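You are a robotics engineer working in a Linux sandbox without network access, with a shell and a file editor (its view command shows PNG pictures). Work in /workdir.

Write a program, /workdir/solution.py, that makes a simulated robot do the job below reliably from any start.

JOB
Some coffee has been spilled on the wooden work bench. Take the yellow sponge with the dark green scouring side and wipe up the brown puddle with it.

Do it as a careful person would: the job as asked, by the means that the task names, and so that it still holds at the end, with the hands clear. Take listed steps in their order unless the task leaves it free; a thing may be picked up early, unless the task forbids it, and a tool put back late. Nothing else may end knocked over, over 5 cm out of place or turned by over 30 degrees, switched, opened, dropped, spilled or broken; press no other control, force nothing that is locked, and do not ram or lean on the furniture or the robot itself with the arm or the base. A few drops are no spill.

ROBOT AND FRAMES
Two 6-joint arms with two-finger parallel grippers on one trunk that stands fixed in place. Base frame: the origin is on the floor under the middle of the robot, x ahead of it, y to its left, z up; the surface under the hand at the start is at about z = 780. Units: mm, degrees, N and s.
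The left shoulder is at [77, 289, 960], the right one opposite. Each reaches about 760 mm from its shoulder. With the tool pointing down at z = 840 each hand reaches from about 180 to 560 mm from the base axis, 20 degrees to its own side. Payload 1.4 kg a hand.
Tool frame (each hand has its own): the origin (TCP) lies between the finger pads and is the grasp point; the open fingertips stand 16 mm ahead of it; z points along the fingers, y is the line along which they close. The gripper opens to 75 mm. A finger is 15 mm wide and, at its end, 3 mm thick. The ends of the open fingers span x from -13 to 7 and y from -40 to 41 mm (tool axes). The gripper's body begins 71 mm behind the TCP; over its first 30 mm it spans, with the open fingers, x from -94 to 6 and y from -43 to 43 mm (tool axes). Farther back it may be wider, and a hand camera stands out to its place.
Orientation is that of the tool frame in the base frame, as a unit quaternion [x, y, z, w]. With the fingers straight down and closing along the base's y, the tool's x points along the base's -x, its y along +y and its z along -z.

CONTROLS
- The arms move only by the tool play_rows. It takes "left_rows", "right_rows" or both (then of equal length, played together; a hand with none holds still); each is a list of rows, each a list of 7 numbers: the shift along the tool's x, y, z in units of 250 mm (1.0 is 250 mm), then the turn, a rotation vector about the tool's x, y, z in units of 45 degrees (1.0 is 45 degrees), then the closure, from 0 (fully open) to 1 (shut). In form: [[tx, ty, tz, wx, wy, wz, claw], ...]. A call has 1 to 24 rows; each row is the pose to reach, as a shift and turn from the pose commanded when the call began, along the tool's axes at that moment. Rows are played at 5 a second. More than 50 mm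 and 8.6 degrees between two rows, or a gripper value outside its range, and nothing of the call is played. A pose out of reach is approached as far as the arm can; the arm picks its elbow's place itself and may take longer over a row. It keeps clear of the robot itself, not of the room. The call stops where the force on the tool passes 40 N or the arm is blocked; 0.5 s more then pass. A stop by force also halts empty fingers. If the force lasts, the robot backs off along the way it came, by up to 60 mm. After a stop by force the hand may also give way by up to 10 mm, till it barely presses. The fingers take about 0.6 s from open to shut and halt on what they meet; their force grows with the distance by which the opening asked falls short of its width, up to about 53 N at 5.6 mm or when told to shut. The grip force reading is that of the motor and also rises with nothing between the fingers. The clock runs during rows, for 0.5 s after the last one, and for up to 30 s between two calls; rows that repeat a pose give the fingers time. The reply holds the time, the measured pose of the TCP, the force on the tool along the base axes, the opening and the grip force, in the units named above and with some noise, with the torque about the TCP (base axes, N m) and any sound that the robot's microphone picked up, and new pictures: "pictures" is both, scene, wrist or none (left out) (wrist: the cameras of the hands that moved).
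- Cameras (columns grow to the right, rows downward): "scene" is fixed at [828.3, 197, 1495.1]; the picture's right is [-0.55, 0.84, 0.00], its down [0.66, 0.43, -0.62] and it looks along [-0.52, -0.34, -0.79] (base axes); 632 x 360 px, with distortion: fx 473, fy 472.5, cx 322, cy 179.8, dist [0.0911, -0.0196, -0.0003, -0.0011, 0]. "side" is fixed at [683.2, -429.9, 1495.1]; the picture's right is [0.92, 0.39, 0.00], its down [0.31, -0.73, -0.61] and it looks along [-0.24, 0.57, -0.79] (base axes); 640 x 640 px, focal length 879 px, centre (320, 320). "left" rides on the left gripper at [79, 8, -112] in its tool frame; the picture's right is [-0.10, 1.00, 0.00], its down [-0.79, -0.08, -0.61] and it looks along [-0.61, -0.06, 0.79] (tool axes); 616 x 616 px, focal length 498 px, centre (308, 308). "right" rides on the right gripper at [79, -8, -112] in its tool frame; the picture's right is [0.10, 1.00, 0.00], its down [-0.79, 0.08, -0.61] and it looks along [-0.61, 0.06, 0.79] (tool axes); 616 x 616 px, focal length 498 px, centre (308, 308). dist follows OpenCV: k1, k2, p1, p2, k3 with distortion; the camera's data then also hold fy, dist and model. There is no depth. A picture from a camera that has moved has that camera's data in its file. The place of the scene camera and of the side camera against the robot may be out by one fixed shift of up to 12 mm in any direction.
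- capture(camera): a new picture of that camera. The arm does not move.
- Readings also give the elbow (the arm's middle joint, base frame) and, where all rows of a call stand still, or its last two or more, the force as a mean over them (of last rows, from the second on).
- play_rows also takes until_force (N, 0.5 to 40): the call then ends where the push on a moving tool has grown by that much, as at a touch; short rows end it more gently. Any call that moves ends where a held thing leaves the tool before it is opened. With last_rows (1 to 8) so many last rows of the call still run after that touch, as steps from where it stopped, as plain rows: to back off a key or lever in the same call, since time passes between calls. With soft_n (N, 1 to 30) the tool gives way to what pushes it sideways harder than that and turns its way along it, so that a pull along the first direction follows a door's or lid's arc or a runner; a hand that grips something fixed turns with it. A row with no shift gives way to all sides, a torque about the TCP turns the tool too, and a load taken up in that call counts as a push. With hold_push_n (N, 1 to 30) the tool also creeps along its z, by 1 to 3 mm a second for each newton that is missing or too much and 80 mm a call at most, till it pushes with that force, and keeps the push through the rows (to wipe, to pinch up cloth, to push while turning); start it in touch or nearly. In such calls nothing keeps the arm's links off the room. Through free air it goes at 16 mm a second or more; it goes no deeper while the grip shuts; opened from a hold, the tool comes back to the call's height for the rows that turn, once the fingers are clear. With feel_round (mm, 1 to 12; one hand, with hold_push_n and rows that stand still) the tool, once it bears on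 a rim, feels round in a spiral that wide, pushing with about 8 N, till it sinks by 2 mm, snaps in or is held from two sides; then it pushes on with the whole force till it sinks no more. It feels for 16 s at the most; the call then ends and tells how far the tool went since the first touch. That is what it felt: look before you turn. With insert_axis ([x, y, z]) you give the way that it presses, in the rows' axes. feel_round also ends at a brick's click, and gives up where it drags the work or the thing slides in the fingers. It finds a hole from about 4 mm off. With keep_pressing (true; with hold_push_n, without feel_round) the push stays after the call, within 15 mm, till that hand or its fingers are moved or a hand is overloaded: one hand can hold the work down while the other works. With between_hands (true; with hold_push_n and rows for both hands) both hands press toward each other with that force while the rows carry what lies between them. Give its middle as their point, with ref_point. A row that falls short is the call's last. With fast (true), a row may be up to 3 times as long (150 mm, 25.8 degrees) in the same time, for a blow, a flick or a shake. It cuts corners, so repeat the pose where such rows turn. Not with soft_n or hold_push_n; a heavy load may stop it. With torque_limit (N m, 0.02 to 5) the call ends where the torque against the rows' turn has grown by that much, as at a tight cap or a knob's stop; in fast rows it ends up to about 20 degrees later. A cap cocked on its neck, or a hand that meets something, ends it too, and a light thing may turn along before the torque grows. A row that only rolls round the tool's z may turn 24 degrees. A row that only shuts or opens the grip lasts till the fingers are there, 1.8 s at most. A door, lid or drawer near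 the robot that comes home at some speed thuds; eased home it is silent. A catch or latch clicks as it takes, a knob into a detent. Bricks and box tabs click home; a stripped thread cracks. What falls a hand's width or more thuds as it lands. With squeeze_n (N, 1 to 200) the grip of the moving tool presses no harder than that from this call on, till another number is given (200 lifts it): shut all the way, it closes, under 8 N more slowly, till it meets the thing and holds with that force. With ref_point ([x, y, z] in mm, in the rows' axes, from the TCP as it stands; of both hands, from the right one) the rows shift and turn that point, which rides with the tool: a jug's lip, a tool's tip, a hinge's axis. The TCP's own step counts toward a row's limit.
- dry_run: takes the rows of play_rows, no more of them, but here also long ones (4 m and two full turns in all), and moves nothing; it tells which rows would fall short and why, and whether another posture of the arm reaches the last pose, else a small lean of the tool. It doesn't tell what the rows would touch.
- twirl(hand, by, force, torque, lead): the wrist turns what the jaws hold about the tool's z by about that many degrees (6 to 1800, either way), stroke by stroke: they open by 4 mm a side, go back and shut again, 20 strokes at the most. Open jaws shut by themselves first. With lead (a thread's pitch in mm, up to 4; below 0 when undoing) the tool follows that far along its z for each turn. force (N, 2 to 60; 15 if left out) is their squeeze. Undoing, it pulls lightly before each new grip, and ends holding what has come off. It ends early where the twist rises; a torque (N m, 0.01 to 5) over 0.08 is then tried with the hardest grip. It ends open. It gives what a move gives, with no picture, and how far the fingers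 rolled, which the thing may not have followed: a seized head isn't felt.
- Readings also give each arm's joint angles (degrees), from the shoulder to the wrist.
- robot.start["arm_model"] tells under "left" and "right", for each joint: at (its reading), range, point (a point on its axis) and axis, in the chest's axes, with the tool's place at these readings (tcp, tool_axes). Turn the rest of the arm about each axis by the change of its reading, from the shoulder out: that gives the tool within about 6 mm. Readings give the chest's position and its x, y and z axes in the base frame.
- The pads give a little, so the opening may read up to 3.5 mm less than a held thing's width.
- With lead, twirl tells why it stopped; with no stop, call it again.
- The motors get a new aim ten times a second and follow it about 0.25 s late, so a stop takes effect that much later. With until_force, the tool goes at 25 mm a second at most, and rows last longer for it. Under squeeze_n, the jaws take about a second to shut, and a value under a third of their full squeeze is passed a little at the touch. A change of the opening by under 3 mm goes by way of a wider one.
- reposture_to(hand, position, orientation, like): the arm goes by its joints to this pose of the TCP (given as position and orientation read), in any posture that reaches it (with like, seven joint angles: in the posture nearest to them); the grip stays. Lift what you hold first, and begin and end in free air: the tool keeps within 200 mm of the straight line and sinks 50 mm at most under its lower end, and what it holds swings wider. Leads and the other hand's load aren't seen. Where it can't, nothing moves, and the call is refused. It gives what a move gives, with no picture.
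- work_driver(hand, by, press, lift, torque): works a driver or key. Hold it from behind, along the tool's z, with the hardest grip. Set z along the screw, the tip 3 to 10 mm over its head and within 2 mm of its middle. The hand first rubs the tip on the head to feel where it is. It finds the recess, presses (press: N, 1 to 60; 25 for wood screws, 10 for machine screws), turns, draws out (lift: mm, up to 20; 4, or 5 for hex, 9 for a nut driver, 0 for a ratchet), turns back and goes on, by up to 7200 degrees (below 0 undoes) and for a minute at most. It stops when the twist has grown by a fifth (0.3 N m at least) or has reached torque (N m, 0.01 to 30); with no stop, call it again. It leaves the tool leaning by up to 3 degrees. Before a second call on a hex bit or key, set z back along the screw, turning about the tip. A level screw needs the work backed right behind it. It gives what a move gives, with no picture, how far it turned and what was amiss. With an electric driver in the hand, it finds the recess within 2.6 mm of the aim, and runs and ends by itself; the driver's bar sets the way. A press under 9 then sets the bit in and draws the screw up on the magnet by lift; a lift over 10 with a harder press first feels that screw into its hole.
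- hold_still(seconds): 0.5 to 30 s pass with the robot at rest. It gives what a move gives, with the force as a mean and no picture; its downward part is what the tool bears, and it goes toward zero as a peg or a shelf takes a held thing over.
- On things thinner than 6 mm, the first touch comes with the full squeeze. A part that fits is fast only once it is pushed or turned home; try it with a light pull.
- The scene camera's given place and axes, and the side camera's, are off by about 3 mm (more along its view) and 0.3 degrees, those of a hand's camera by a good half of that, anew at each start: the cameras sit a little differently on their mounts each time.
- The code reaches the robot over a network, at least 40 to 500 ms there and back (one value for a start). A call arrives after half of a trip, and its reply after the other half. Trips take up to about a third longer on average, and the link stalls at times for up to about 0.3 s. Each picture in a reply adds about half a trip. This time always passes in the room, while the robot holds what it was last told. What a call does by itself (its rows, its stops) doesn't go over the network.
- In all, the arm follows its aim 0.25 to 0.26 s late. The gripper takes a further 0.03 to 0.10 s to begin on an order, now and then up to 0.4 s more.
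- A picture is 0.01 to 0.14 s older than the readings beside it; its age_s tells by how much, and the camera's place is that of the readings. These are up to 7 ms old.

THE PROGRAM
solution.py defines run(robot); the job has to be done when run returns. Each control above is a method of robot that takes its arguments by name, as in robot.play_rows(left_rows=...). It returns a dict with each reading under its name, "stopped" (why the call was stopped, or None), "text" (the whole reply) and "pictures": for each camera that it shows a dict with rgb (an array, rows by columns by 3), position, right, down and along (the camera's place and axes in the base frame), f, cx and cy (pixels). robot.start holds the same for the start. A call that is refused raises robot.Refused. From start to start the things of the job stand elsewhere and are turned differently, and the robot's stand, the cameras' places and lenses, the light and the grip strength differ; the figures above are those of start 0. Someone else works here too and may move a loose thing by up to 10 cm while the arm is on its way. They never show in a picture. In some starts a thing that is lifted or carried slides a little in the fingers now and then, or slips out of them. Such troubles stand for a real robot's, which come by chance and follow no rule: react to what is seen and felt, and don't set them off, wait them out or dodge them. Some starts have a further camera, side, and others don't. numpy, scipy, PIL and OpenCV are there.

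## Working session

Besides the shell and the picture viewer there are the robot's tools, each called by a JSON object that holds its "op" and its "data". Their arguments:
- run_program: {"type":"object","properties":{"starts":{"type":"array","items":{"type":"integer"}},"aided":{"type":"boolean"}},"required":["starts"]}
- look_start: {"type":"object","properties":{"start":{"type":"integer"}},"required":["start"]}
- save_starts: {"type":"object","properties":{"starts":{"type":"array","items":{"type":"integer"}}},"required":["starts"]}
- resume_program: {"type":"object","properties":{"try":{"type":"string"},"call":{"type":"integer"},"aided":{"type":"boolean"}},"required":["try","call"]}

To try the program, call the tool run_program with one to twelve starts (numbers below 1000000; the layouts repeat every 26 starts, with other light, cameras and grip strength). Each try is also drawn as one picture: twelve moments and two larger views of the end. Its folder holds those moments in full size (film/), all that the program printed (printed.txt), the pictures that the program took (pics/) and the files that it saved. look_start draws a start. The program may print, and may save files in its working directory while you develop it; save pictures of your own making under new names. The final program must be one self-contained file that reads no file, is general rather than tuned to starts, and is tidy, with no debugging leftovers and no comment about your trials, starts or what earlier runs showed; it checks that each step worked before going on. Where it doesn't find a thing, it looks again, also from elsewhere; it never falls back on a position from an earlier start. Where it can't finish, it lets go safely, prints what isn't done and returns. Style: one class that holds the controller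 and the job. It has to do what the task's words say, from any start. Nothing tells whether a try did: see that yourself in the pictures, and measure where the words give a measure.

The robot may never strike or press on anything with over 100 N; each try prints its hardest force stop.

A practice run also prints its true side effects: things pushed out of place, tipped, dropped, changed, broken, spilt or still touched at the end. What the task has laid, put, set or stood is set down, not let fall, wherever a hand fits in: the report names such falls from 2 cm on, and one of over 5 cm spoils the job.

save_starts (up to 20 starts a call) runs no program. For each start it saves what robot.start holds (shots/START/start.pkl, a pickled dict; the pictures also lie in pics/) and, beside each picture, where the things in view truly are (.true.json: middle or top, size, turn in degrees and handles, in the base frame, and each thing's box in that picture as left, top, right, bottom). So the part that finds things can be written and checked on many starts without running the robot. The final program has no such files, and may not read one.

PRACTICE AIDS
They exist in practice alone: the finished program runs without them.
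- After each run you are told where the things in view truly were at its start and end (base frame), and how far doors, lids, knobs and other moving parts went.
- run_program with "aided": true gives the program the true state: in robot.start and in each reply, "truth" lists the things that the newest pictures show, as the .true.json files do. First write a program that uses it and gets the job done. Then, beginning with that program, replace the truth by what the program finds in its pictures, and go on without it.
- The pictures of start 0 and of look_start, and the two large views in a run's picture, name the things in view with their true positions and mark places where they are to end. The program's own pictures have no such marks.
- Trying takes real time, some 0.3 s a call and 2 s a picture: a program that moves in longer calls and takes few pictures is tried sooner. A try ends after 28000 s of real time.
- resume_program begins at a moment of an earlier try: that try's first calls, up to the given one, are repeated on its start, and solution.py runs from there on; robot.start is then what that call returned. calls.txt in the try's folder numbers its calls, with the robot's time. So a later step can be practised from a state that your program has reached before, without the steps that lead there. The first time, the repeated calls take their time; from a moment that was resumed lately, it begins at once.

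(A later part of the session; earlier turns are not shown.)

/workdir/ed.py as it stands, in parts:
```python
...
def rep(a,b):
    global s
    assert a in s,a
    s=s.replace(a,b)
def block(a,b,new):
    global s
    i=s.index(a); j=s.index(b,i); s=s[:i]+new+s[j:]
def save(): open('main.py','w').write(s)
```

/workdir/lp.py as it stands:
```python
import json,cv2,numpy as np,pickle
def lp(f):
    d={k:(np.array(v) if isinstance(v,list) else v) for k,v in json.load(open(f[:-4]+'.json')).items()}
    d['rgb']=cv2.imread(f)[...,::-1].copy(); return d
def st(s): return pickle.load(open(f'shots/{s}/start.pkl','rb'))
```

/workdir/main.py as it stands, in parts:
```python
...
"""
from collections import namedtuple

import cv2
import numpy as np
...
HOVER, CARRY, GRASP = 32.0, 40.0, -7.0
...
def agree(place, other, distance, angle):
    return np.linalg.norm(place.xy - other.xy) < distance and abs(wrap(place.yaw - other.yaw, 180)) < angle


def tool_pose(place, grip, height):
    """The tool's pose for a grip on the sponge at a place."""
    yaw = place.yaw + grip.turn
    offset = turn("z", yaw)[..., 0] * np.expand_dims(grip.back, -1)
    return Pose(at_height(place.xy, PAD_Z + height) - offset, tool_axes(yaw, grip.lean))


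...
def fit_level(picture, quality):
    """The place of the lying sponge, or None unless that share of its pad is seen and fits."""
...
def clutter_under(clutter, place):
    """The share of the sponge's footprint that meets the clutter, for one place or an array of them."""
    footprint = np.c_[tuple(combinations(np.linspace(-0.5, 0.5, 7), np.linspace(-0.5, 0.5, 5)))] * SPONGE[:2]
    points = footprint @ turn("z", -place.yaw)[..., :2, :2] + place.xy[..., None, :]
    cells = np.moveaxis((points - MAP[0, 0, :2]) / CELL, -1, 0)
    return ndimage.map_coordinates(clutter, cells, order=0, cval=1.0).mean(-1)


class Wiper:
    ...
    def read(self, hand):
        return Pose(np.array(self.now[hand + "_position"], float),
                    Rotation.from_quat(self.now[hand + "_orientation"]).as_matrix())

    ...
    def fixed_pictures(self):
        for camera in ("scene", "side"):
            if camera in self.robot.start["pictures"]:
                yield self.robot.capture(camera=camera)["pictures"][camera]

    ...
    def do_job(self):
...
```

```bash
cd /workdir && sed -n 421,800p main.py
```

```text
    def command(self, hand, goal, step, dwell=0, **options):
        """Send a hand straight to a pose as read. Tells whether all of the way was played."""
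        poses = line(self.aim[hand], goal, step) + [goal] * dwell
        for first in range(0, len(poses), 24):
            part, aim = poses[first:first + 24], self.aim[hand]
            rows = [np.r_[aim.R.T @ (p - aim.p) / 250, Rotation.from_matrix(aim.R.T @ R).as_rotvec(degrees=True) / 45,
                          1 - self.gap[hand] / FULL_GAP].tolist() for p, R in part]
            self.now = self.robot.play_rows(**{hand + "_rows": rows}, pictures="none", **options)
            if self.now["stopped"] or "out of reach" in self.now["text"]:
                self.aim[hand] = self.read(hand)
                return False
            self.aim[hand] = part[-1]
        return True

    def move(self, pose, step=30):
        return self.command(self.hand, self.as_read(self.hand, pose), step)

    def nudge(self, by, step=8):
        aim = self.aim[self.hand]
        return self.command(self.hand, Pose(aim.p + by, aim.R), step)

    def close_in(self, pose, directions, tolerance):
        """The soft arm lags, so aim farther by what is still missing along these directions."""
        for _ in range(3):
            missing = (pose.p - self.tool().p) * directions
            lead = (self.aim[self.hand].p + self.shift[self.hand] + missing - pose.p) * directions
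            if np.linalg.norm(missing) < tolerance or np.linalg.norm(lead) > 50 or not self.nudge(missing):
                break

    def set_gap(self, gap):
        self.gap[self.hand] = gap
        for _ in range(3):
            self.command(self.hand, self.aim[self.hand], 8, dwell=2)
            if abs(self.opening() - gap) < 3:
                break

    def pinch(self):
        """Shut the fingers just hard enough to dent the foam."""
        self.gap[self.hand] = 0
        for force in SQUEEZES:
            self.command(self.hand, self.aim[self.hand], 8, dwell=2, squeeze_n=force)
            if self.opening() < HOLD_GAP:
                break

    def above(self, height):
        """The working hand's pose, brought to this height."""
        tool = self.tool()
        return Pose(at_height(tool.p[:2], PAD_Z + height), tool.R)

    def rise(self):
        """Lift the working hand straight up, clear of the things on the bench."""
        if self.tool().p[2] < PAD_Z + 50:
            self.move(self.above(70), step=12)

    def retire(self, hand):
        """Bring a hand back to where it began."""
        if np.linalg.norm(self.aim[hand].p - self.rest[hand].p) > 1:
            self.command(hand, self.rest[hand], 40)

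    def withdraw(self):
        self.rise()
        self.retire(self.hand)
        self.retire(OTHER[self.hand])

    def work_with(self, hand):
        """Make this the working hand and get the other one out of its way."""
        self.hand, idle = hand, OTHER[hand]
        self.command(idle, Pose(np.array([280.0, 400.0 * SIDE[idle], 1000.0]), tool_axes(0, 0)), 40)

    def look_at(self, point):
        """Show a point to the hand camera, from as steep an angle as the arm allows."""
        lean = np.arange(0, 50, 5)
        axes = tool_axes(bearing(point - ARM_BASE[self.hand]), lean)
        poses = Pose(point - axes @ VIEW_POINT, axes)
        best = np.argmax(np.minimum(self.slack(self.hand, poses), 20) - 0.2 * np.abs(lean - 20))
        self.move(Pose(poses.p[best], poses.R[best]))

    # ------------------------------------------------------------ looking

    def hand_picture(self):
        """A picture from the working hand, with the camera's true place and axes."""
        picture = self.robot.capture(camera=self.hand)["pictures"][self.hand]
        read, tool = self.read(self.hand), self.tool()
        skew = tool.R @ read.R.T
        position = tool.p + skew @ (picture["position"] - read.p) + tool.R @ self.mount[self.hand]
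        return dict(picture, position=position, **{axis: skew @ picture[axis] for axis in ("right", "down", "along")})

    def fixed_pictures(self):
        for camera in ("scene", "side"):
            if camera in self.robot.start["pictures"]:
                yield self.robot.capture(camera=camera)["pictures"][camera]

    def other_views(self):
        """Pictures taken with the hands in ever new places, for as long as more are asked for."""
        for hand, side in SIDE.items():
            self.work_with(hand)
            for x, y in ((420, 0), (420, 150), (600, 150), (600, 0)):
                self.look_at(np.array([x, y * side, BENCH_Z + 80]))
                yield from self.fixed_pictures()
                yield self.hand_picture()

    def search(self, name, find, pictures):
        """Look for a thing in these pictures, then from elsewhere."""
        for views in (pictures, self.other_views()):
            for picture in views:
                found = find(picture)
                if found is not None:
                    return found
        raise RuntimeError(f"the {name} is nowhere to be seen")

    def survey(self):
        """Map the bench with the hands out of the way, and return the sponge's place."""
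        self.withdraw()
        pictures = list(self.fixed_pictures())
        if self.puddle is None:
            self.puddle = self.search("puddle", find_puddle, pictures)
        place = self.search("sponge", lambda picture: fit_level(picture, 0.5), pictures)
        bare = np.any([find_bare_wood(picture, place) for picture in pictures], axis=0)
        self.clutter = blur((~bare | grown(self.puddle, 10)).astype(np.float32), 3)
        return place

    def sight(self, place, distance, angle, dented=False):
        """The pad's pose in the hand camera, or None unless it lies about level and near place."""
        top = fit_free(self.hand_picture(), top_of(place), 6.0 if dented else 1.0)
        if top is None or top.R[2, 2] < np.cos(np.radians(angle)) or abs(top.p[2] - PAD_Z) > distance:
            return None
        return top if agree(place_of(top), place, distance, angle) else None

    def puddle_close_up(self):
        self.look_at(MAP[self.puddle].mean(0) + 20 * UP)
        return self.hand_picture()

    def look_closely(self, place):
        """Tie the working hand's readings to the map by the sponge. Tells whether that is still at place.

        The hand camera also fills in what glints or the arms hid of the puddle.
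        """
        self.look_at(top_of(place).p)
        top = self.sight(place, 60, 20)
        if top is None:
            return False
        before = self.shift[self.hand], self.twist[self.hand]
        self.calibrate(top, place)
        puddle = find_puddle(self.puddle_close_up())
        self.retire(self.hand)
        again = next(filter(None, (fit_level(picture, 0.5) for picture in self.fixed_pictures())), place)
        if not agree(again, place, 15, 6):
            self.shift[self.hand], self.twist[self.hand] = before
            return False
        if puddle is not None and self.puddle[puddle].any():
            self.puddle |= puddle
        return True

    def coffee_left(self, pictures):
        """Whether these pictures show coffee, or None if none shows the spot. Notes where the traces are."""
        shown = [traces for traces in (find_traces(picture, self.puddle) for picture in pictures) if traces is not None]
        if not shown:
            return None
        self.traces = np.any(shown, axis=0)
        return bool(self.traces.any())

    # ------------------------------------------------------------ planning

    def plan_grip(self, hand, place):
        """The best grip across the sponge's width, and the arm's slack in it."""
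        grips = Grip(*combinations((0, 180), np.arange(6, 43, 3), (2, 9, 16)))
        slack = self.slack(hand, tool_pose(place, grips, GRASP), tool_pose(place, grips, CARRY + 15))
        best = np.argmax(2 * np.minimum(slack, 6) + 0.5 * np.minimum(slack, 20)
                         - 0.3 * np.abs(grips.lean - 30) - 0.6 * grips.back)
        return Grip(*(values[best] for values in grips)), slack[best]

    def plan_press(self, hand, place, goal):
        """The best way to set the fingertips on the pad to bring it to goal, and the arm's slack at the outset."""
        ahead = bearing(place.xy - ARM_BASE[hand][:2]) - place.yaw
        grips = Grip(*combinations(ahead + np.arange(-45, 46, 5), np.arange(24, 46, 3), np.arange(2, 23, 4)))
        first, last = (self.slack(hand, tool_pose(end, grips, PRESS)) for end in (place, goal))
        best = np.argmax(3 * np.minimum(first, 5) + np.minimum(last, 10) + 0.3 * np.minimum(first, 20)
                         - 0.3 * np.abs(grips.lean - 39) - 0.8 * grips.back)
        return Grip(*(values[best] for values in grips)), first[best]

    def plan_place(self, near, grip, room, sliding):
        """A free place close to near where this grip has room; if sliding, the way there counts too."""
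        steps = np.arange(-150, 151, 15)
        dx, dy, spin = combinations(steps, steps, np.arange(-90, 91, 15))
        places, distance = Place(near.xy + np.c_[dx, dy], near.yaw + spin), np.hypot(dx, dy)
        slack = np.max([self.slack(self.hand, tool_pose(places, grip._replace(turn=end), CARRY)) for end in (0, 180)], 0)
        cost = 10 * np.maximum(room - slack, 0) + distance + 0.7 * np.abs(spin) + 600 * clutter_under(self.clutter, places)
        if sliding:
            via, sideways = stopover(near, places)
            way = [between(*leg, share) for leg in ((near, via), (via, places)) for share in (1 / 3, 2 / 3, 1)]
            cost += 1000 * np.max([clutter_under(self.clutter, place) for place in way], axis=0)
            cost += 0.15 * distance * np.maximum(sideways - 25, 0)
        best = np.argmin(cost)
        return Place(places.xy[best], places.yaw[best])

    def plan_strokes(self):
        """Four corners between which the sponge overlaps all of the puddle, in reach and clear of other things."""
        clutter = self.clutter * ~grown(self.puddle, 16)
        spill = MAP[self.puddle | grown(self.traces, 10)][:, :2]
        ahead = bearing(spill.mean(0) - ARM_BASE[self.hand][:2])
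        plans = []
        for swing, share in zip(*combinations(np.arange(-60, 61, 10), (0.5, 0.75, 1))):
            axes = turn("z", ahead + swing)[:2, :2]
            low, high = (spill @ axes).min(0), (spill @ axes).max(0)
            half = np.maximum((high - low - SPONGE[:2]) / 2 + WIPE_MARGIN, 5)
            extra = max(STROKE - 2 * half[0], 0)
            near, far = -half[0] - share * extra, half[0] + (1 - share) * extra
            corners = (low + high) / 2 + np.array([[near, half[1]], [far, half[1]], [far, -half[1]], [near, -half[1]]])
            places = Place(corners @ axes.T, np.full(4, ahead + swing))
            slack = self.slack(self.hand, tool_pose(places, self.grip, WIPE)).min()
            cost = 3 * max(25 - slack, 0) + 300 * clutter_under(clutter, places).sum() + 0.2 * abs(swing) + 10 * share
            plans.append((cost, [Place(*corner) for corner in zip(*places)]))
        return min(plans, key=lambda plan: plan[0])[1]

    # ------------------------------------------------------------ taking the sponge

    def hover(self, place, grip, tolerance):
        """Centre the fingers over the sponge by eye. Returns its place, or None if that fails."""
        approach = [(grip._replace(back=grip.back + 20), HOVER + 20), (grip, HOVER)]
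        for _ in range(10):
            if approach:
                self.move(tool_pose(place, *approach.pop(0)), step=20)
            top = self.sight(place, 25, 12)
            if top is None:
                return None
            place = place_of(top)
            self.calibrate(top, place)
            if not approach:
                axes = turn("z", place.yaw + grip.turn)
                missing = (tool_pose(place, grip, HOVER).p - self.tool().p) @ axes
                off = np.abs(missing) > [5, tolerance, 10]
                if not off.any():
                    return place
                self.nudge(axes @ (missing * off * [0.6, 0.9, 0.5]))
        return None

    def holding(self, width=LOST_GAP):
        return self.gap[self.hand] == 0 and self.opening() > width

    def grasp(self, place, grip):
        """Lower the fingers round the sponge and pinch it. Tells whether it is held."""
        place = self.hover(place, grip, 1.5)
        if place is None:
            return False
        goal = tool_pose(place, grip, GRASP)
        self.close_in(goal, UP, 1.5)
        top = self.sight(place, 10, 8, dented=True)
        if top is None or self.tool().p[2] > goal.p[2] + 4:
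            return False
        self.grip = grip._replace(turn=0)
        self.pinch()
        if not self.holding():
            self.release()
            return False
        self.home = self.home or place
        return True

    def draw_nearer(self, place):
        """With two fingertips on its pad, either turn or slide the sponge toward where it can be gripped."""
        goal = self.plan_place(place, Grip(0, 36, 2), 25, sliding=True)
        via, _ = stopover(place, goal)
        if not agree(via, place, 20, 10):
            goal = via
        press, slack = self.plan_press(self.hand, place, goal)
        place = self.hover(place, press, 3) if slack > -5 else None
        if place is None:
            return
        self.set_gap(PRESS_GAP)
        steps = 1 + int(max(np.linalg.norm(goal.xy - place.xy), abs(goal.yaw - place.yaw)) / 25)
        for share in np.linspace(0, 1, steps + 1):
            step = between(place, goal, share)
            pose = tool_pose(step, press, PRESS)
            if not self.move(pose, step=8):
                break
            self.close_in(pose, LEVEL, 10)
            if self.sight(step, 22, 14, dented=True) is None:
                break
        self.move(self.above(HOVER), step=12)
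        self.rise()
        self.set_gap(FULL_GAP)

    def take(self):
        """Get hold of the sponge with the hand that reaches it best."""
        for _ in range(TAKE_TRIES):
            place = self.survey()
            ease = {hand: (np.clip(self.plan_grip(hand, place)[1], 0, 15), self.plan_press(hand, place, place)[1])
                    for hand in SIDE}
            self.work_with(max(ease, key=ease.get))
            if not self.look_closely(place):
                continue
            grip, slack = self.plan_grip(self.hand, place)
            if slack < 3:
                self.draw_nearer(place)
            elif self.grasp(place, grip):
                return
        raise RuntimeError("the sponge could not be taken")

    # ------------------------------------------------------------ working with the sponge

    def carry(self, pose, step):
        """Move the held sponge. Tells whether it is still held and the move went through."""
        for _ in range(3):
            if not self.holding() or self.move(pose, step):
                return self.holding()
            self.now = self.robot.hold_still(seconds=2)   # empty fingers shut meanwhile
        return False

    def carry_over(self, place):
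        """Lift the sponge and bring it above a place."""
        lifted = self.above(CARRY)
        if self.carry(lifted, 10):
            self.close_in(lifted, UP, 5)
        return self.carry(tool_pose(place, self.grip, CARRY), 20)

    def rub(self, place, height):
        """Drag the sponge over the bench to a place. Returns the height, raised if the hand bore down hard."""
        pose = tool_pose(place, self.grip, height)
        if self.carry(pose, 8) and not self.pushing_hard():
            self.close_in(pose, LEVEL, 5)
        return self.rub(place, height + 3) if self.pushing_hard() and height < SET_DOWN else height

    def wipe(self):
        """Rub the sponge to and fro over the puddle, harder if traces were left. Tells whether it stayed in the hand."""
        corners = self.plan_strokes()
        if not self.carry_over(corners[0]):
            return False
        height = WIPE - 5 * self.traces.any()
        for corner in [0] + [1, 0, 3, 2, 1, 2, 3, 0] * PASSES:
            height = self.rub(corners[corner], height)
        return self.holding()

    def carry_home(self):
        """Bring the sponge above where it was taken, or the nearest free place in reach."""
        place = self.plan_place(self.home, self.grip, 3, sliding=False)
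        ends = [Place(place.xy, place.yaw + end) for end in (0, 180)]
        return self.carry_over(max(ends, key=lambda end: self.slack(self.hand, tool_pose(end, self.grip, CARRY))))

    def lift_off(self, place):
        """Draw the open fingers up from the sponge. If one takes it along, lay it back and step aside."""
        low, high = self.above(GRASP), self.above(HOVER)
        for aside in (9, -9, 9, -9, 0):
            self.close_in(high, UP, 6)
            if not aside or self.sight(place, 18, 8) is not None:
                return
            self.close_in(low, UP, 3)
            self.nudge(aside * low.R[:, 1])

    def release(self):
        """Lower the sponge onto the bench if it is still held, open the fingers and lift them clear."""
        if self.holding(EMPTY_GAP):
            aim = self.aim[self.hand].p + self.shift[self.hand]
            self.nudge((PAD_Z + SET_DOWN - aim[2]) * UP)
            if self.tool().p[2] > PAD_Z + GRASP + 2:
                self.nudge(-6 * UP)
        self.set_gap(FULL_GAP)
        tool = self.tool()
        if tool.p[2] < PAD_Z + 10:
            top = self.sight(Place(tool.p[:2], bearing(-tool.R[:, 0])), 35, 20, dented=True)
            if top is not None:
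                self.lift_off(place_of(top))
        self.rise()

    def bench_is_clean(self):
        """Look at the wiped spot from close by and through the fixed cameras."""
        close_up = self.puddle_close_up()
        self.withdraw()
        return self.coffee_left([close_up, *self.fixed_pictures()]) is False

    def do_job(self):
        for _ in range(ROUNDS):
            if not self.holding():
                self.take()
            self.wiped |= self.wipe()
            if self.carry_home() and self.coffee_left(self.fixed_pictures()):
                continue
            self.release()
            if self.wiped and self.bench_is_clean():
                return
        raise RuntimeError("the bench is not seen to be clean")
```

```bash
cd /workdir && sed -n 798,813p main.py; awk 'length>120{print FILENAME": "FNR": "length}' main.py; cat ed.py; cat build.sh; cat last.py; ls runs | tail -15
```

```text
            if self.wiped and self.bench_is_clean():
                return
        raise RuntimeError("the bench is not seen to be clean")

    def run(self):
        try:
            self.do_job()
            print("The coffee is wiped up and the sponge lies on the bench again.")
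        except (RuntimeError, self.robot.Refused) as trouble:
            print(f"The coffee is not all wiped up: {trouble}.")
            self.release()
            self.withdraw()


def run(robot):
    Wiper(robot).run()
main.py: 607: 121
main.py: 608: 123
main.py: 744: 121
s=open('main.py').read()
def rep(a,b):
    global s
    assert a in s,a
    s=s.replace(a,b)
def block(a,b,new):
    global s
    i=s.index(a); j=s.index(b,i); s=s[:i]+new+s[j:]
def save(): open('main.py','w').write(s)
#!/bin/bash
# usage: build.sh ['NOSIDE=True;PICS="both";STOP=20']
(cat main.py; echo; echo "FAULTS=None;NOSIDE=False;PICS=None;STOP=1e9"; echo "$1"; cat devtools.py) > solution.py
# last.py OUT ncols run... : first scene zone, last scene zone (contrast stretched), last hand close-up
from main import *
from lp import *
import glob,sys
ims=[]; n=int(sys.argv[2]); S=2000//n//3
for run in sys.argv[3:]:
    F=sorted(glob.glob(f'{run}/pics/*_scene.png')); pud=next(m for m in (find_puddle(lp(F[0].replace("scene",c))) for c in ("scene","side")) if m is not None); i,j=np.argwhere(pud).mean(0).astype(int); t=[]
    for f in (F[0],F[-1]):
        p=lp(f); i0=max(i-50,0); im=from_above(p,against_wood(p))[0][i0:i0+200,j-100:j+100,::-1][::-1,::-1]*[95,135,180]
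        t.append(cv2.resize(np.clip(im,0,255).astype(np.uint8),(S,S),interpolation=cv2.INTER_CUBIC))
    H=sorted(glob.glob(f'{run}/pics/*_left.png')+glob.glob(f'{run}/pics/*_right.png'))
    im=cv2.imread(H[-1])[40:400,128:488]; t.append(cv2.resize((255*(im/255.)**0.7).astype(np.uint8),(S,S),interpolation=cv2.INTER_AREA))
    im=np.hstack(t); cv2.putText(im,run.split('/')[1],(5,18),0,0.6,(0,255,255),2); im[:,-3:]=0; ims.append(im)
while len(ims)%n: ims.append(ims[0]*0)
cv2.imwrite(sys.argv[1],np.vstack([np.hstack(ims[i:i+n]) for i in range(0,len(ims),n)]))
024_start84
024_start86
024_start88
024_start91
024_start94
024_start98
025_start32
025_start36
025_start38
025_start39
025_start42
025_start46
025_start47
025_start48
025_start51
```

```bash
cd /workdir && cp main.py main_v3.py && cat > e30.py <<'EOF'
from ed import *
rep('''from collections import namedtuple
''','''from collections import namedtuple
from contextlib import suppress
''')
rep('''        slack = np.max([self.slack(self.hand, tool_pose(places, grip._replace(turn=end), CARRY)) for end in (0, 180)], 0)
        cost = 10 * np.maximum(room - slack, 0) + distance + 0.7 * np.abs(spin) + 600 * clutter_under(self.clutter, places)
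''','''        poses = [tool_pose(places, grip._replace(turn=end), CARRY) for end in (0, 180)]
        slack = np.max([self.slack(self.hand, pose) for pose in poses], axis=0)
        cost = 10 * np.maximum(room - slack, 0) + distance + 0.7 * np.abs(spin)
        cost += 600 * clutter_under(self.clutter, places)
''')
rep('''"""Rub the sponge to and fro over the puddle, harder if traces were left. Tells whether it stayed in the hand."""''',
    '''"""Rub the sponge to and fro over the puddle, harder if traces were left. Tells whether it is still held."""''')
rep('''        again = next(filter(None, (fit_level(picture, 0.5) for picture in self.fixed_pictures())), place)
        if not agree(again, place, 15, 6):
''','''        if not agree(self.lying_sponge() or place, place, 15, 6):
''')
rep('''    def sight(self, place, distance''','''    def lying_sponge(self):
        """Where the fixed cameras see the sponge lie flat, or None."""
        return next(filter(None, (fit_level(picture, 0.5) for picture in self.fixed_pictures())), None)

    def sight(self, place, distance''')
block('''    def run(self):
''','''

def run(robot):''','''    def give_up(self, reason):
        print(f"The coffee {'may not all be' if self.wiped else 'is not'} wiped up: {reason}.")
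        for step in (self.release, self.withdraw):
            with suppress(self.robot.Refused):
                step()

    def run(self):
        try:
            self.do_job()
            print("The coffee is wiped up.")
            if self.lying_sponge() is None:
                print("The sponge was let go, but it is not seen to lie flat on the bench.")
        except (RuntimeError, self.robot.Refused) as trouble:
            self.give_up(trouble)
''')
save()
EOF
python e30.py && awk 'length>120{print FILENAME": "FNR": "length}' main.py; python - <<'EOF'
import re,ast
s=open('/workdir/main.py').read()
t=ast.parse(s)
names=set()
for n in ast.walk(t):
    if isinstance(n,(ast.FunctionDef,)): names.add(n.name)
for n in t.body:
    if isinstance(n,ast.Assign):
        for x in ast.walk(n.targets[0]):
            if isinstance(x,ast.Name): names.add(x.id)
print([n for n in names if len(re.findall(r'\b'+n+r'\b',s))<2])
EOF
python -m pyflakes main.py 2>&1 | head; cp main.py solution.py; python -c "
import random
random.seed(5)
L=list(range(26)); random.shuffle(L)
print([26*random.randrange(10,38000)+l for l in L])"
```

```text
['__init__']
python3.13: No module named pyflakes
[663834, 272204, 122828, 236716, 758221, 216151, 225601, 3298, 9326, 357160, 367412, 282857, 283937, 493209, 534711, 339149, 919049, 349187, 309804, 335712, 653240, 509386, 37009, 615703, 707234, 283055]
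```

{"op": "run_program", "data": {"starts": [663834,272204,122828,236716,758221,216151,225601,3298,9326,357160,367412,282857]}}

```text
start 663834: the program ran to its end; ended at 199 s after 136 calls; force stops 0; side effects: none; picture: runs/026_start663834/film.png
truly, at the start (base frame, mm): sponge middle [661.0, -44.0, 796.0]; build plate middle [574.0, 217.0, 783.0], turned -90.0 degrees; sanding block middle [525.0, -105.0, 795.0], turned -28.0 degrees; support offcut middle [510.0, -495.0, 784.0], turned 20.0 degrees; failed print middle [520.0, -600.0, 791.0], turned -80.0 degrees; printed bracket middle [525.0, -355.0, 793.0], turned -75.0 degrees; support offcut middle [565.0, -545.0, 784.0], turned -80.0 degrees; resin gimbal plate middle [470.0, 437.0, 790.0], turned -70.0 degrees; printed bracket middle [610.0, -400.0, 793.0], turned -35.0 degrees; support offcut middle [610.0, -570.0, 784.0], turned -30.0 degrees; printed cover middle [550.0, -230.0, 787.0], turned -98.0 degrees
truly, at the end (base frame, mm): sponge middle [588.0, -16.0, 796.0]; build plate middle [574.0, 217.0, 783.0], turned -90.0 degrees; support offcut middle [510.0, -495.0, 784.0], turned 20.0 degrees; sanding block middle [525.0, -105.0, 795.0], turned -28.0 degrees; failed print middle [520.0, -600.0, 791.0], turned -80.0 degrees; printed bracket middle [525.0, -355.0, 793.0], turned -75.0 degrees; support offcut middle [565.0, -545.0, 784.0], turned -80.0 degrees; resin gimbal plate middle [470.0, 437.0, 790.0], turned -70.0 degrees; printed bracket middle [610.0, -400.0, 793.0], turned -35.0 degrees; support offcut middle [610.0, -570.0, 784.0], turned -30.0 degrees; printed cover middle [550.0, -230.0, 787.0], turned -98.0 degrees
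truly, parts that move: charger start button slides from 0 (shut) to 2 (open) mm: -0 at the start, -0 to -0 on the way, -0 at the end; charger mode dial turns from 0 (shut) to 180 (open) degrees: 0 at the start, 0 to 0 on the way, 0 at the end; bench scale tare button slides from 0 (shut) to 2 (open) mm: -0 at the start, -0 to -0 on the way, -0 at the end
The coffee is wiped up.

start 272204: the program ran to its end; ended at 126 s after 99 calls; force stops 1, the hardest at 40 N; side effects: none; picture: runs/026_start272204/film.png
truly, at the start (base frame, mm): sponge middle [566.0, 24.0, 796.0]; sanding block middle [525.0, -105.0, 795.0], turned -28.0 degrees; printed cover middle [550.0, -230.0, 787.0], turned -98.0 degrees; build plate middle [574.0, 208.0, 783.0], turned -90.0 degrees; resin gimbal plate middle [470.0, 428.0, 790.0], turned -70.0 degrees; printed bracket middle [525.0, -355.0, 793.0], turned -75.0 degrees; box of nitrile gloves middle [600.0, 438.0, 813.0], turned -90.0 degrees
truly, at the end (base frame, mm): sponge middle [566.0, 20.0, 796.0]; sanding block middle [525.0, -105.0, 795.0], turned -28.0 degrees; build plate middle [574.0, 208.0, 783.0], turned -90.0 degrees; printed cover middle [550.0, -230.0, 787.0], turned -98.0 degrees; resin gimbal plate middle [470.0, 428.0, 790.0], turned -70.0 degrees; printed bracket middle [525.0, -355.0, 793.0], turned -75.0 degrees; box of nitrile gloves middle [600.0, 438.0, 813.0], turned -90.0 degrees
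truly, parts that move: bench scale tare button slides from 0 (shut) to 2 (open) mm: -0 at the start, -0 to -0 on the way, -0 at the end; charger start button slides from 0 (shut) to 2 (open) mm: -0 at the start, -0 to -0 on the way, -0 at the end; charger mode dial turns from 0 (shut) to 180 (open) degrees: 0 at the start, 0 to 0 on the way, 0 at the end
The coffee is wiped up.

start 122828: the program ran to its end; ended at 169 s after 131 calls; force stops 0; side effects: none; picture: runs/026_start122828/film.png
truly, at the start (base frame, mm): sponge middle [698.0, -59.0, 796.0]; sanding block middle [525.0, -155.0, 795.0], turned -28.0 degrees; build plate middle [535.0, 200.0, 783.0], turned -90.0 degrees; printed cover middle [550.0, -280.0, 787.0], turned -98.0 degrees; resin gimbal plate middle [431.0, 420.0, 790.0], turned -70.0 degrees; printed bracket middle [525.0, -405.0, 793.0], turned -75.0 degrees; box of nitrile gloves middle [561.0, 430.0, 813.0], turned -90.0 degrees
truly, at the end (base frame, mm): sponge middle [605.0, -77.0, 796.0]; sanding block middle [525.0, -155.0, 795.0], turned -28.0 degrees; build plate middle [535.0, 200.0, 783.0], turned -90.0 degrees; printed cover middle [550.0, -280.0, 787.0], turned -98.0 degrees; resin gimbal plate middle [431.0, 420.0, 790.0], turned -70.0 degrees; printed bracket middle [525.0, -405.0, 793.0], turned -75.0 degrees; box of nitrile gloves middle [561.0, 430.0, 813.0], turned -90.0 degrees
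truly, parts that move: bench scale tare button slides from 0 (shut) to 2 (open) mm: -0 at the start, -0 to -0 on the way, -0 at the end; charger start button slides from 0 (shut) to 2 (open) mm: -0 at the start, -0 to -0 on the way, -0 at the end
The coffee is wiped up.

start 236716: the program ran to its end; ended at 147 s after 100 calls; force stops 0; side effects: none; picture: runs/026_start236716/film.png
truly, at the start (base frame, mm): sponge middle [568.0, 26.0, 796.0]; build plate middle [507.0, 250.0, 783.0], turned -90.0 degrees; sanding block middle [525.0, -105.0, 795.0], turned -28.0 degrees; printed cover middle [550.0, -230.0, 787.0], turned -98.0 degrees; resin gimbal plate middle [403.0, 470.0, 790.0], turned -70.0 degrees; bench scale tare button middle [697.0, 85.0, 799.0], slid to -0.0 (shut 0.0, open 2.0); printed bracket middle [525.0, -355.0, 793.0], turned -75.0 degrees; box of nitrile gloves middle [533.0, 480.0, 813.0], turned -90.0 degrees
truly, at the end (base frame, mm): sponge middle [569.0, 26.0, 796.0]; build plate middle [507.0, 250.0, 783.0], turned -90.0 degrees; sanding block middle [525.0, -105.0, 795.0], turned -28.0 degrees; printed cover middle [550.0, -230.0, 787.0], turned -98.0 degrees; resin gimbal plate middle [403.0, 470.0, 790.0], turned -70.0 degrees; bench scale tare button middle [697.0, 85.0, 799.0], slid to -0.0 (shut 0.0, open 2.0); printed bracket middle [525.0, -355.0, 793.0], turned -75.0 degrees; box of nitrile gloves middle [533.0, 480.0, 813.0], turned -90.0 degrees
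truly, parts that move: bench scale tare button slides from 0 (shut) to 2 (open) mm: -0 at the start, -0 to -0 on the way, -0 at the end; charger mode dial turns from 0 (shut) to 180 (open) degrees: 0 at the start, 0 to 0 on the way, 0 at the end; charger start button slides from 0 (shut) to 2 (open) mm: -0 at the start, -0 to -0 on the way, -0 at the end
The coffee is wiped up.

start 758221: the program ran to its end; ended at 126 s after 95 calls; force stops 0; side effects: none; picture: runs/026_start758221/film.png
truly, at the start (base frame, mm): sponge middle [589.0, -2.0, 796.0]; sanding block middle [525.0, -155.0, 795.0], turned -28.0 degrees; printed cover middle [550.0, -280.0, 787.0], turned -98.0 degrees; printed bracket middle [525.0, -405.0, 793.0], turned -75.0 degrees; build plate middle [574.0, 242.0, 783.0], turned -90.0 degrees; printed bracket middle [610.0, -450.0, 793.0], turned -35.0 degrees; support offcut middle [510.0, -545.0, 784.0], turned 20.0 degrees; resin gimbal plate middle [470.0, 462.0, 790.0], turned -70.0 degrees
truly, at the end (base frame, mm): sponge middle [590.0, -5.0, 796.0]; sanding block middle [525.0, -155.0, 795.0], turned -28.0 degrees; printed cover middle [550.0, -280.0, 787.0], turned -98.0 degrees; printed bracket middle [525.0, -405.0, 793.0], turned -75.0 degrees; build plate middle [574.0, 242.0, 783.0], turned -90.0 degrees; printed bracket middle [610.0, -450.0, 793.0], turned -35.0 degrees; support offcut middle [510.0, -545.0, 784.0], turned 20.0 degrees; resin gimbal plate middle [470.0, 462.0, 790.0], turned -70.0 degrees
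truly, parts that move: bench scale tare button slides from 0 (shut) to 2 (open) mm: -0 at the start, -0 to -0 on the way, -0 at the end; charger mode dial turns from 0 (shut) to 180 (open) degrees: 0 at the start, 0 to 0 on the way, 0 at the end; charger start button slides from 0 (shut) to 2 (open) mm: -0 at the start, -0 to -0 on the way, -0 at the end
The coffee is wiped up.

start 216151: the program ran to its end; ended at 126 s after 97 calls; force stops 0; side effects: none; picture: runs/026_start216151/film.png
truly, at the start (base frame, mm): sponge middle [507.0, 32.0, 796.0]; build plate middle [466.0, 200.0, 783.0], turned -90.0 degrees; sanding block middle [475.0, -155.0, 795.0], turned -28.0 degrees; printed cover middle [500.0, -280.0, 787.0], turned -98.0 degrees; resin gimbal plate middle [362.0, 420.0, 790.0], turned -70.0 degrees; printed bracket middle [475.0, -405.0, 793.0], turned -75.0 degrees; bench scale tare button middle [656.0, 35.0, 799.0], slid to -0.0 (shut 0.0, open 2.0); box of nitrile gloves middle [492.0, 430.0, 813.0], turned -90.0 degrees
truly, at the end (base frame, mm): sponge middle [507.0, 31.0, 796.0]; build plate middle [466.0, 200.0, 783.0], turned -90.0 degrees; sanding block middle [475.0, -155.0, 795.0], turned -28.0 degrees; printed cover middle [500.0, -280.0, 787.0], turned -98.0 degrees; resin gimbal plate middle [362.0, 420.0, 790.0], turned -70.0 degrees; printed bracket middle [475.0, -405.0, 793.0], turned -75.0 degrees; bench scale tare button middle [656.0, 35.0, 799.0], slid to -0.0 (shut 0.0, open 2.0); box of nitrile gloves middle [492.0, 430.0, 813.0], turned -90.0 degrees
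truly, parts that move: bench scale tare button slides from 0 (shut) to 2 (open) mm: -0 at the start, -0 to -0 on the way, -0 at the end; charger start button slides from 0 (shut) to 2 (open) mm: -0 at the start, -0 to -0 on the way, -0 at the end; charger mode dial turns from 0 (shut) to 180 (open) degrees: 0 at the start, 0 to 0 on the way, 0 at the end
The coffee is wiped up.

start 225601: the program ran to its end; ended at 116 s after 88 calls; force stops 0; side effects: none; picture: runs/026_start225601/film.png
truly, at the start (base frame, mm): sponge middle [592.0, -53.0, 796.0]; build plate middle [555.0, 150.0, 783.0], turned -90.0 degrees; resin gimbal plate middle [451.0, 370.0, 790.0], turned -70.0 degrees; sanding block middle [575.0, -205.0, 795.0], turned -28.0 degrees; box of nitrile gloves middle [581.0, 380.0, 813.0], turned -90.0 degrees; printed cover middle [600.0, -330.0, 787.0], turned -98.0 degrees
truly, at the end (base frame, mm): sponge middle [592.0, -52.0, 796.0]; build plate middle [555.0, 150.0, 783.0], turned -90.0 degrees; resin gimbal plate middle [451.0, 370.0, 790.0], turned -70.0 degrees; sanding block middle [575.0, -205.0, 795.0], turned -28.0 degrees; box of nitrile gloves middle [581.0, 380.0, 813.0], turned -90.0 degrees; printed cover middle [600.0, -330.0, 787.0], turned -98.0 degrees
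truly, parts that move: bench scale tare button slides from 0 (shut) to 2 (open) mm: -0 at the start, -0 to -0 on the way, -0 at the end; charger start button slides from 0 (shut) to 2 (open) mm: -0 at the start, -0 to -0 on the way, -0 at the end; charger mode dial turns from 0 (shut) to 180 (open) degrees: 0 at the start, 0 to 0 on the way, 0 at the end
The coffee is wiped up.

start 3298: the program ran to its end; ended at 139 s after 105 calls; force stops 0; side effects: none; picture: runs/026_start3298/film.png
truly, at the start (base frame, mm): sponge middle [556.0, -75.0, 796.0]; sanding block middle [525.0, -205.0, 795.0], turned -28.0 degrees; printed cover middle [550.0, -330.0, 787.0], turned -98.0 degrees; build plate middle [507.0, 150.0, 783.0], turned -90.0 degrees; printed bracket middle [525.0, -455.0, 793.0], turned -75.0 degrees; resin gimbal plate middle [403.0, 370.0, 790.0], turned -70.0 degrees; printed bracket middle [610.0, -500.0, 793.0], turned -35.0 degrees; box of nitrile gloves middle [533.0, 380.0, 813.0], turned -90.0 degrees
truly, at the end (base frame, mm): sponge middle [560.0, -69.0, 796.0]; sanding block middle [525.0, -205.0, 795.0], turned -28.0 degrees; printed cover middle [550.0, -330.0, 787.0], turned -98.0 degrees; build plate middle [507.0, 150.0, 783.0], turned -90.0 degrees; printed bracket middle [525.0, -455.0, 793.0], turned -75.0 degrees; resin gimbal plate middle [403.0, 370.0, 790.0], turned -70.0 degrees; printed bracket middle [610.0, -500.0, 793.0], turned -35.0 degrees; box of nitrile gloves middle [533.0, 380.0, 813.0], turned -90.0 degrees
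truly, parts that move: bench scale tare button slides from 0 (shut) to 2 (open) mm: -0 at the start, -0 to -0 on the way, -0 at the end; charger mode dial turns from 0 (shut) to 180 (open) degrees: 0 at the start, 0 to 0 on the way, 0 at the end; charger start button slides from 0 (shut) to 2 (open) mm: -0 at the start, -0 to -0 on the way, -0 at the end
The coffee is wiped up.

start 9326: the program ran to its end; ended at 122 s after 88 calls; force stops 0; side effects: none; picture: runs/026_start9326/film.png
truly, at the start (base frame, mm): sponge middle [524.0, -11.0, 796.0]; sanding block middle [475.0, -205.0, 795.0], turned -28.0 degrees; printed cover middle [500.0, -330.0, 787.0], turned -98.0 degrees; build plate middle [447.0, 150.0, 783.0], turned -90.0 degrees; printed bracket middle [475.0, -455.0, 793.0], turned -75.0 degrees; resin gimbal plate middle [343.0, 370.0, 790.0], turned -70.0 degrees; printed bracket middle [560.0, -500.0, 793.0], turned -35.0 degrees; box of nitrile gloves middle [473.0, 380.0, 813.0], turned -90.0 degrees; bench scale tare button middle [637.0, -15.0, 799.0], slid to -0.0 (shut 0.0, open 2.0); charger mode dial middle [710.0, -326.0, 808.0], turned to 0.0 degrees (shut 0.0, open 180.0); charger start button middle [719.0, -274.0, 808.0], slid to -0.0 (shut 0.0, open 2.0); support offcut middle [460.0, -595.0, 784.0], turned 20.0 degrees; glue stick middle [663.0, 215.0, 828.0], turned -90.0 degrees
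truly, at the end (base frame, mm): sponge middle [523.0, -14.0, 796.0]; sanding block middle [475.0, -205.0, 795.0], turned -28.0 degrees; printed cover middle [500.0, -330.0, 787.0], turned -98.0 degrees; build plate middle [447.0, 150.0, 783.0], turned -90.0 degrees; printed bracket middle [475.0, -455.0, 793.0], turned -75.0 degrees; resin gimbal plate middle [343.0, 370.0, 790.0], turned -70.0 degrees; printed bracket middle [560.0, -500.0, 793.0], turned -35.0 degrees; box of nitrile gloves middle [473.0, 380.0, 813.0], turned -90.0 degrees; bench scale tare button middle [637.0, -15.0, 799.0], slid to -0.0 (shut 0.0, open 2.0); charger mode dial middle [710.0, -326.0, 808.0], turned to 0.0 degrees (shut 0.0, open 180.0); charger start button middle [719.0, -274.0, 808.0], slid to -0.0 (shut 0.0, open 2.0); support offcut middle [460.0, -595.0, 784.0], turned 20.0 degrees
truly, parts that move: bench scale tare button slides from 0 (shut) to 2 (open) mm: -0 at the start, -0 to -0 on the way, -0 at the end; charger mode dial turns from 0 (shut) to 180 (open) degrees: 0 at the start, 0 to 0 on the way, 0 at the end; charger start button slides from 0 (shut) to 2 (open) mm: -0 at the start, -0 to -0 on the way, -0 at the end
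The coffee is wiped up.

start 357160: the program ran to its end; ended at 267 s after 212 calls; force stops 0; side effects: none; picture: runs/026_start357160/film.png
truly, at the start (base frame, mm): sponge middle [671.0, -71.0, 796.0]; sanding block middle [525.0, -155.0, 795.0], turned -28.0 degrees; printed cover middle [550.0, -280.0, 787.0], turned -98.0 degrees; build plate middle [574.0, 166.0, 783.0], turned -90.0 degrees; printed bracket middle [525.0, -405.0, 793.0], turned -75.0 degrees; resin gimbal plate middle [470.0, 386.0, 790.0], turned -70.0 degrees
truly, at the end (base frame, mm): sponge middle [603.0, -83.0, 796.0]; sanding block middle [525.0, -155.0, 795.0], turned -28.0 degrees; printed cover middle [550.0, -280.0, 787.0], turned -98.0 degrees; build plate middle [574.0, 166.0, 783.0], turned -90.0 degrees; printed bracket middle [525.0, -405.0, 793.0], turned -75.0 degrees; resin gimbal plate middle [470.0, 386.0, 790.0], turned -70.0 degrees
truly, parts that move: bench scale tare button slides from 0 (shut) to 2 (open) mm: -0 at the start, -0 to -0 on the way, -0 at the end; charger mode dial turns from 0 (shut) to 180 (open) degrees: 0 at the start, 0 to 0 on the way, 0 at the end; charger start button slides from 0 (shut) to 2 (open) mm: -0 at the start, -0 to -0 on the way, -0 at the end
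The coffee is wiped up.

start 367412: the program ran to its end; ended at 105 s after 82 calls; force stops 0; side effects: none; picture: runs/026_start367412/film.png
truly, at the start (base frame, mm): sponge middle [543.0, -33.0, 796.0]; sanding block middle [525.0, -205.0, 795.0], turned -28.0 degrees; printed cover middle [550.0, -330.0, 787.0], turned -98.0 degrees; build plate middle [508.0, 150.0, 783.0], turned -90.0 degrees; printed bracket middle [525.0, -455.0, 793.0], turned -75.0 degrees; resin gimbal plate middle [404.0, 370.0, 790.0], turned -70.0 degrees; printed bracket middle [610.0, -500.0, 793.0], turned -35.0 degrees; bench scale tare button middle [698.0, -15.0, 799.0], slid to -0.0 (shut 0.0, open 2.0); box of nitrile gloves middle [534.0, 380.0, 813.0], turned -90.0 degrees
truly, at the end (base frame, mm): sponge middle [543.0, -30.0, 796.0]; sanding block middle [525.0, -205.0, 795.0], turned -28.0 degrees; printed cover middle [550.0, -330.0, 787.0], turned -98.0 degrees; build plate middle [508.0, 150.0, 783.0], turned -90.0 degrees; printed bracket middle [525.0, -455.0, 793.0], turned -75.0 degrees; resin gimbal plate middle [404.0, 370.0, 790.0], turned -70.0 degrees; printed bracket middle [610.0, -500.0, 793.0], turned -35.0 degrees; bench scale tare button middle [698.0, -15.0, 799.0], slid to -0.0 (shut 0.0, open 2.0); box of nitrile gloves middle [534.0, 380.0, 813.0], turned -90.0 degrees
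truly, parts that move: bench scale tare button slides from 0 (shut) to 2 (open) mm: -0 at the start, -0 to -0 on the way, -0 at the end; charger start button slides from 0 (shut) to 2 (open) mm: -0 at the start, -0 to -0 on the way, -0 at the end; charger mode dial turns from 0 (shut) to 180 (open) degrees: 0 at the start, 0 to 0 on the way, 0 at the end
The coffee is wiped up.

start 282857: the program ran to its end; ended at 148 s after 99 calls; force stops 0; side effects: none; picture: runs/026_start282857/film.png
truly, at the start (base frame, mm): sponge middle [634.0, -41.0, 796.0]; build plate middle [491.0, 200.0, 783.0], turned -90.0 degrees; sanding block middle [525.0, -155.0, 795.0], turned -28.0 degrees; printed cover middle [550.0, -280.0, 787.0], turned -98.0 degrees; resin gimbal plate middle [387.0, 420.0, 790.0], turned -70.0 degrees; printed bracket middle [525.0, -405.0, 793.0], turned -75.0 degrees; box of nitrile gloves middle [517.0, 430.0, 813.0], turned -90.0 degrees; bench scale tare button middle [681.0, 35.0, 799.0], slid to -0.0 (shut 0.0, open 2.0)
truly, at the end (base frame, mm): sponge middle [634.0, -40.0, 796.0]; build plate middle [491.0, 200.0, 783.0], turned -90.0 degrees; sanding block middle [525.0, -155.0, 795.0], turned -28.0 degrees; printed cover middle [550.0, -280.0, 787.0], turned -98.0 degrees; resin gimbal plate middle [387.0, 420.0, 790.0], turned -70.0 degrees; printed bracket middle [525.0, -405.0, 793.0], turned -75.0 degrees; box of nitrile gloves middle [517.0, 430.0, 813.0], turned -90.0 degrees; bench scale tare button middle [681.0, 35.0, 799.0], slid to -0.0 (shut 0.0, open 2.0)
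truly, parts that move: bench scale tare button slides from 0 (shut) to 2 (open) mm: -0 at the start, -0 to -0 on the way, -0 at the end; charger start button slides from 0 (shut) to 2 (open) mm: -0 at the start, -0 to -0 on the way, -0 at the end; charger mode dial turns from 0 (shut) to 180 (open) degrees: 0 at the start, 0 to 0 on the way, 0 at the end
The coffee is wiped up.
```

```bash
cd /workdir && python last.py pics/v1.png 3 runs/026_* && cat runs/026_start272204/calls.txt | cut -c1-200 | head -110; ls runs/026_start272204
```

```text
1 0.1 s capture
2 0.2 s capture
3 2.6 s play_rows
4 4.8 s play_rows
5 4.8 s capture
6 6.5 s play_rows
7 6.5 s capture
8 8.6 s play_rows
9 8.6 s capture
10 12.3 s play_rows
11 12.3 s capture
12 13.4 s play_rows
13 13.4 s capture
14 14.3 s play_rows
15 14.3 s capture
16 15.2 s play_rows
17 15.2 s capture
18 16.1 s play_rows
19 16.1 s capture
20 17.8 s play_rows
21 18.7 s play_rows
22 18.8 s capture
23 21.1 s play_rows
24 22.2 s play_rows
25 23.4 s play_rows
26 25.0 s play_rows
27 26.8 s play_rows
28 27.8 s play_rows
29 30.1 s play_rows
30 32.3 s play_rows
31 33.1 s play_rows
32 33.8 s play_rows
33 36.2 s play_rows
34 37.0 s play_rows
35 38.2 s play_rows
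36 40.7 s hold_still
37 42.0 s play_rows
38 44.0 s play_rows
39 45.0 s play_rows
40 46.7 s play_rows
41 47.7 s play_rows
42 49.9 s play_rows
43 51.6 s play_rows
44 52.6 s play_rows
45 54.6 s play_rows
46 55.8 s play_rows
47 57.8 s play_rows
48 58.7 s play_rows
49 60.5 s play_rows
50 61.5 s play_rows
51 63.6 s play_rows
52 65.6 s play_rows
53 66.6 s play_rows
54 68.4 s play_rows
55 69.3 s play_rows
56 71.5 s play_rows
57 73.3 s play_rows
58 74.3 s play_rows
59 76.2 s play_rows
60 77.0 s play_rows
61 79.0 s play_rows
62 80.0 s play_rows
63 81.7 s play_rows
64 82.7 s play_rows
65 84.9 s play_rows
66 86.8 s play_rows
67 87.8 s play_rows
68 89.6 s play_rows
69 90.5 s play_rows
70 91.3 s play_rows
71 93.7 s play_rows
72 95.5 s play_rows
73 96.4 s play_rows
74 98.4 s play_rows
75 99.4 s play_rows
76 100.2 s play_rows
77 101.9 s play_rows
78 102.9 s play_rows
79 104.7 s play_rows
80 105.6 s play_rows
81 107.4 s play_rows
82 108.4 s play_rows
83 110.8 s play_rows
84 110.8 s capture
85 111.0 s capture
86 113.0 s play_rows
87 114.4 s play_rows
88 114.4 s capture
89 116.3 s play_rows
90 117.5 s play_rows
91 117.5 s capture
92 118.6 s play_rows
93 121.0 s play_rows
94 121.0 s capture
95 123.0 s play_rows
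96 125.2 s play_rows
97 125.2 s capture
98 125.3 s capture
99 125.5 s capture
calls.txt
film
film.png
pics
printed.txt
solution.py
```

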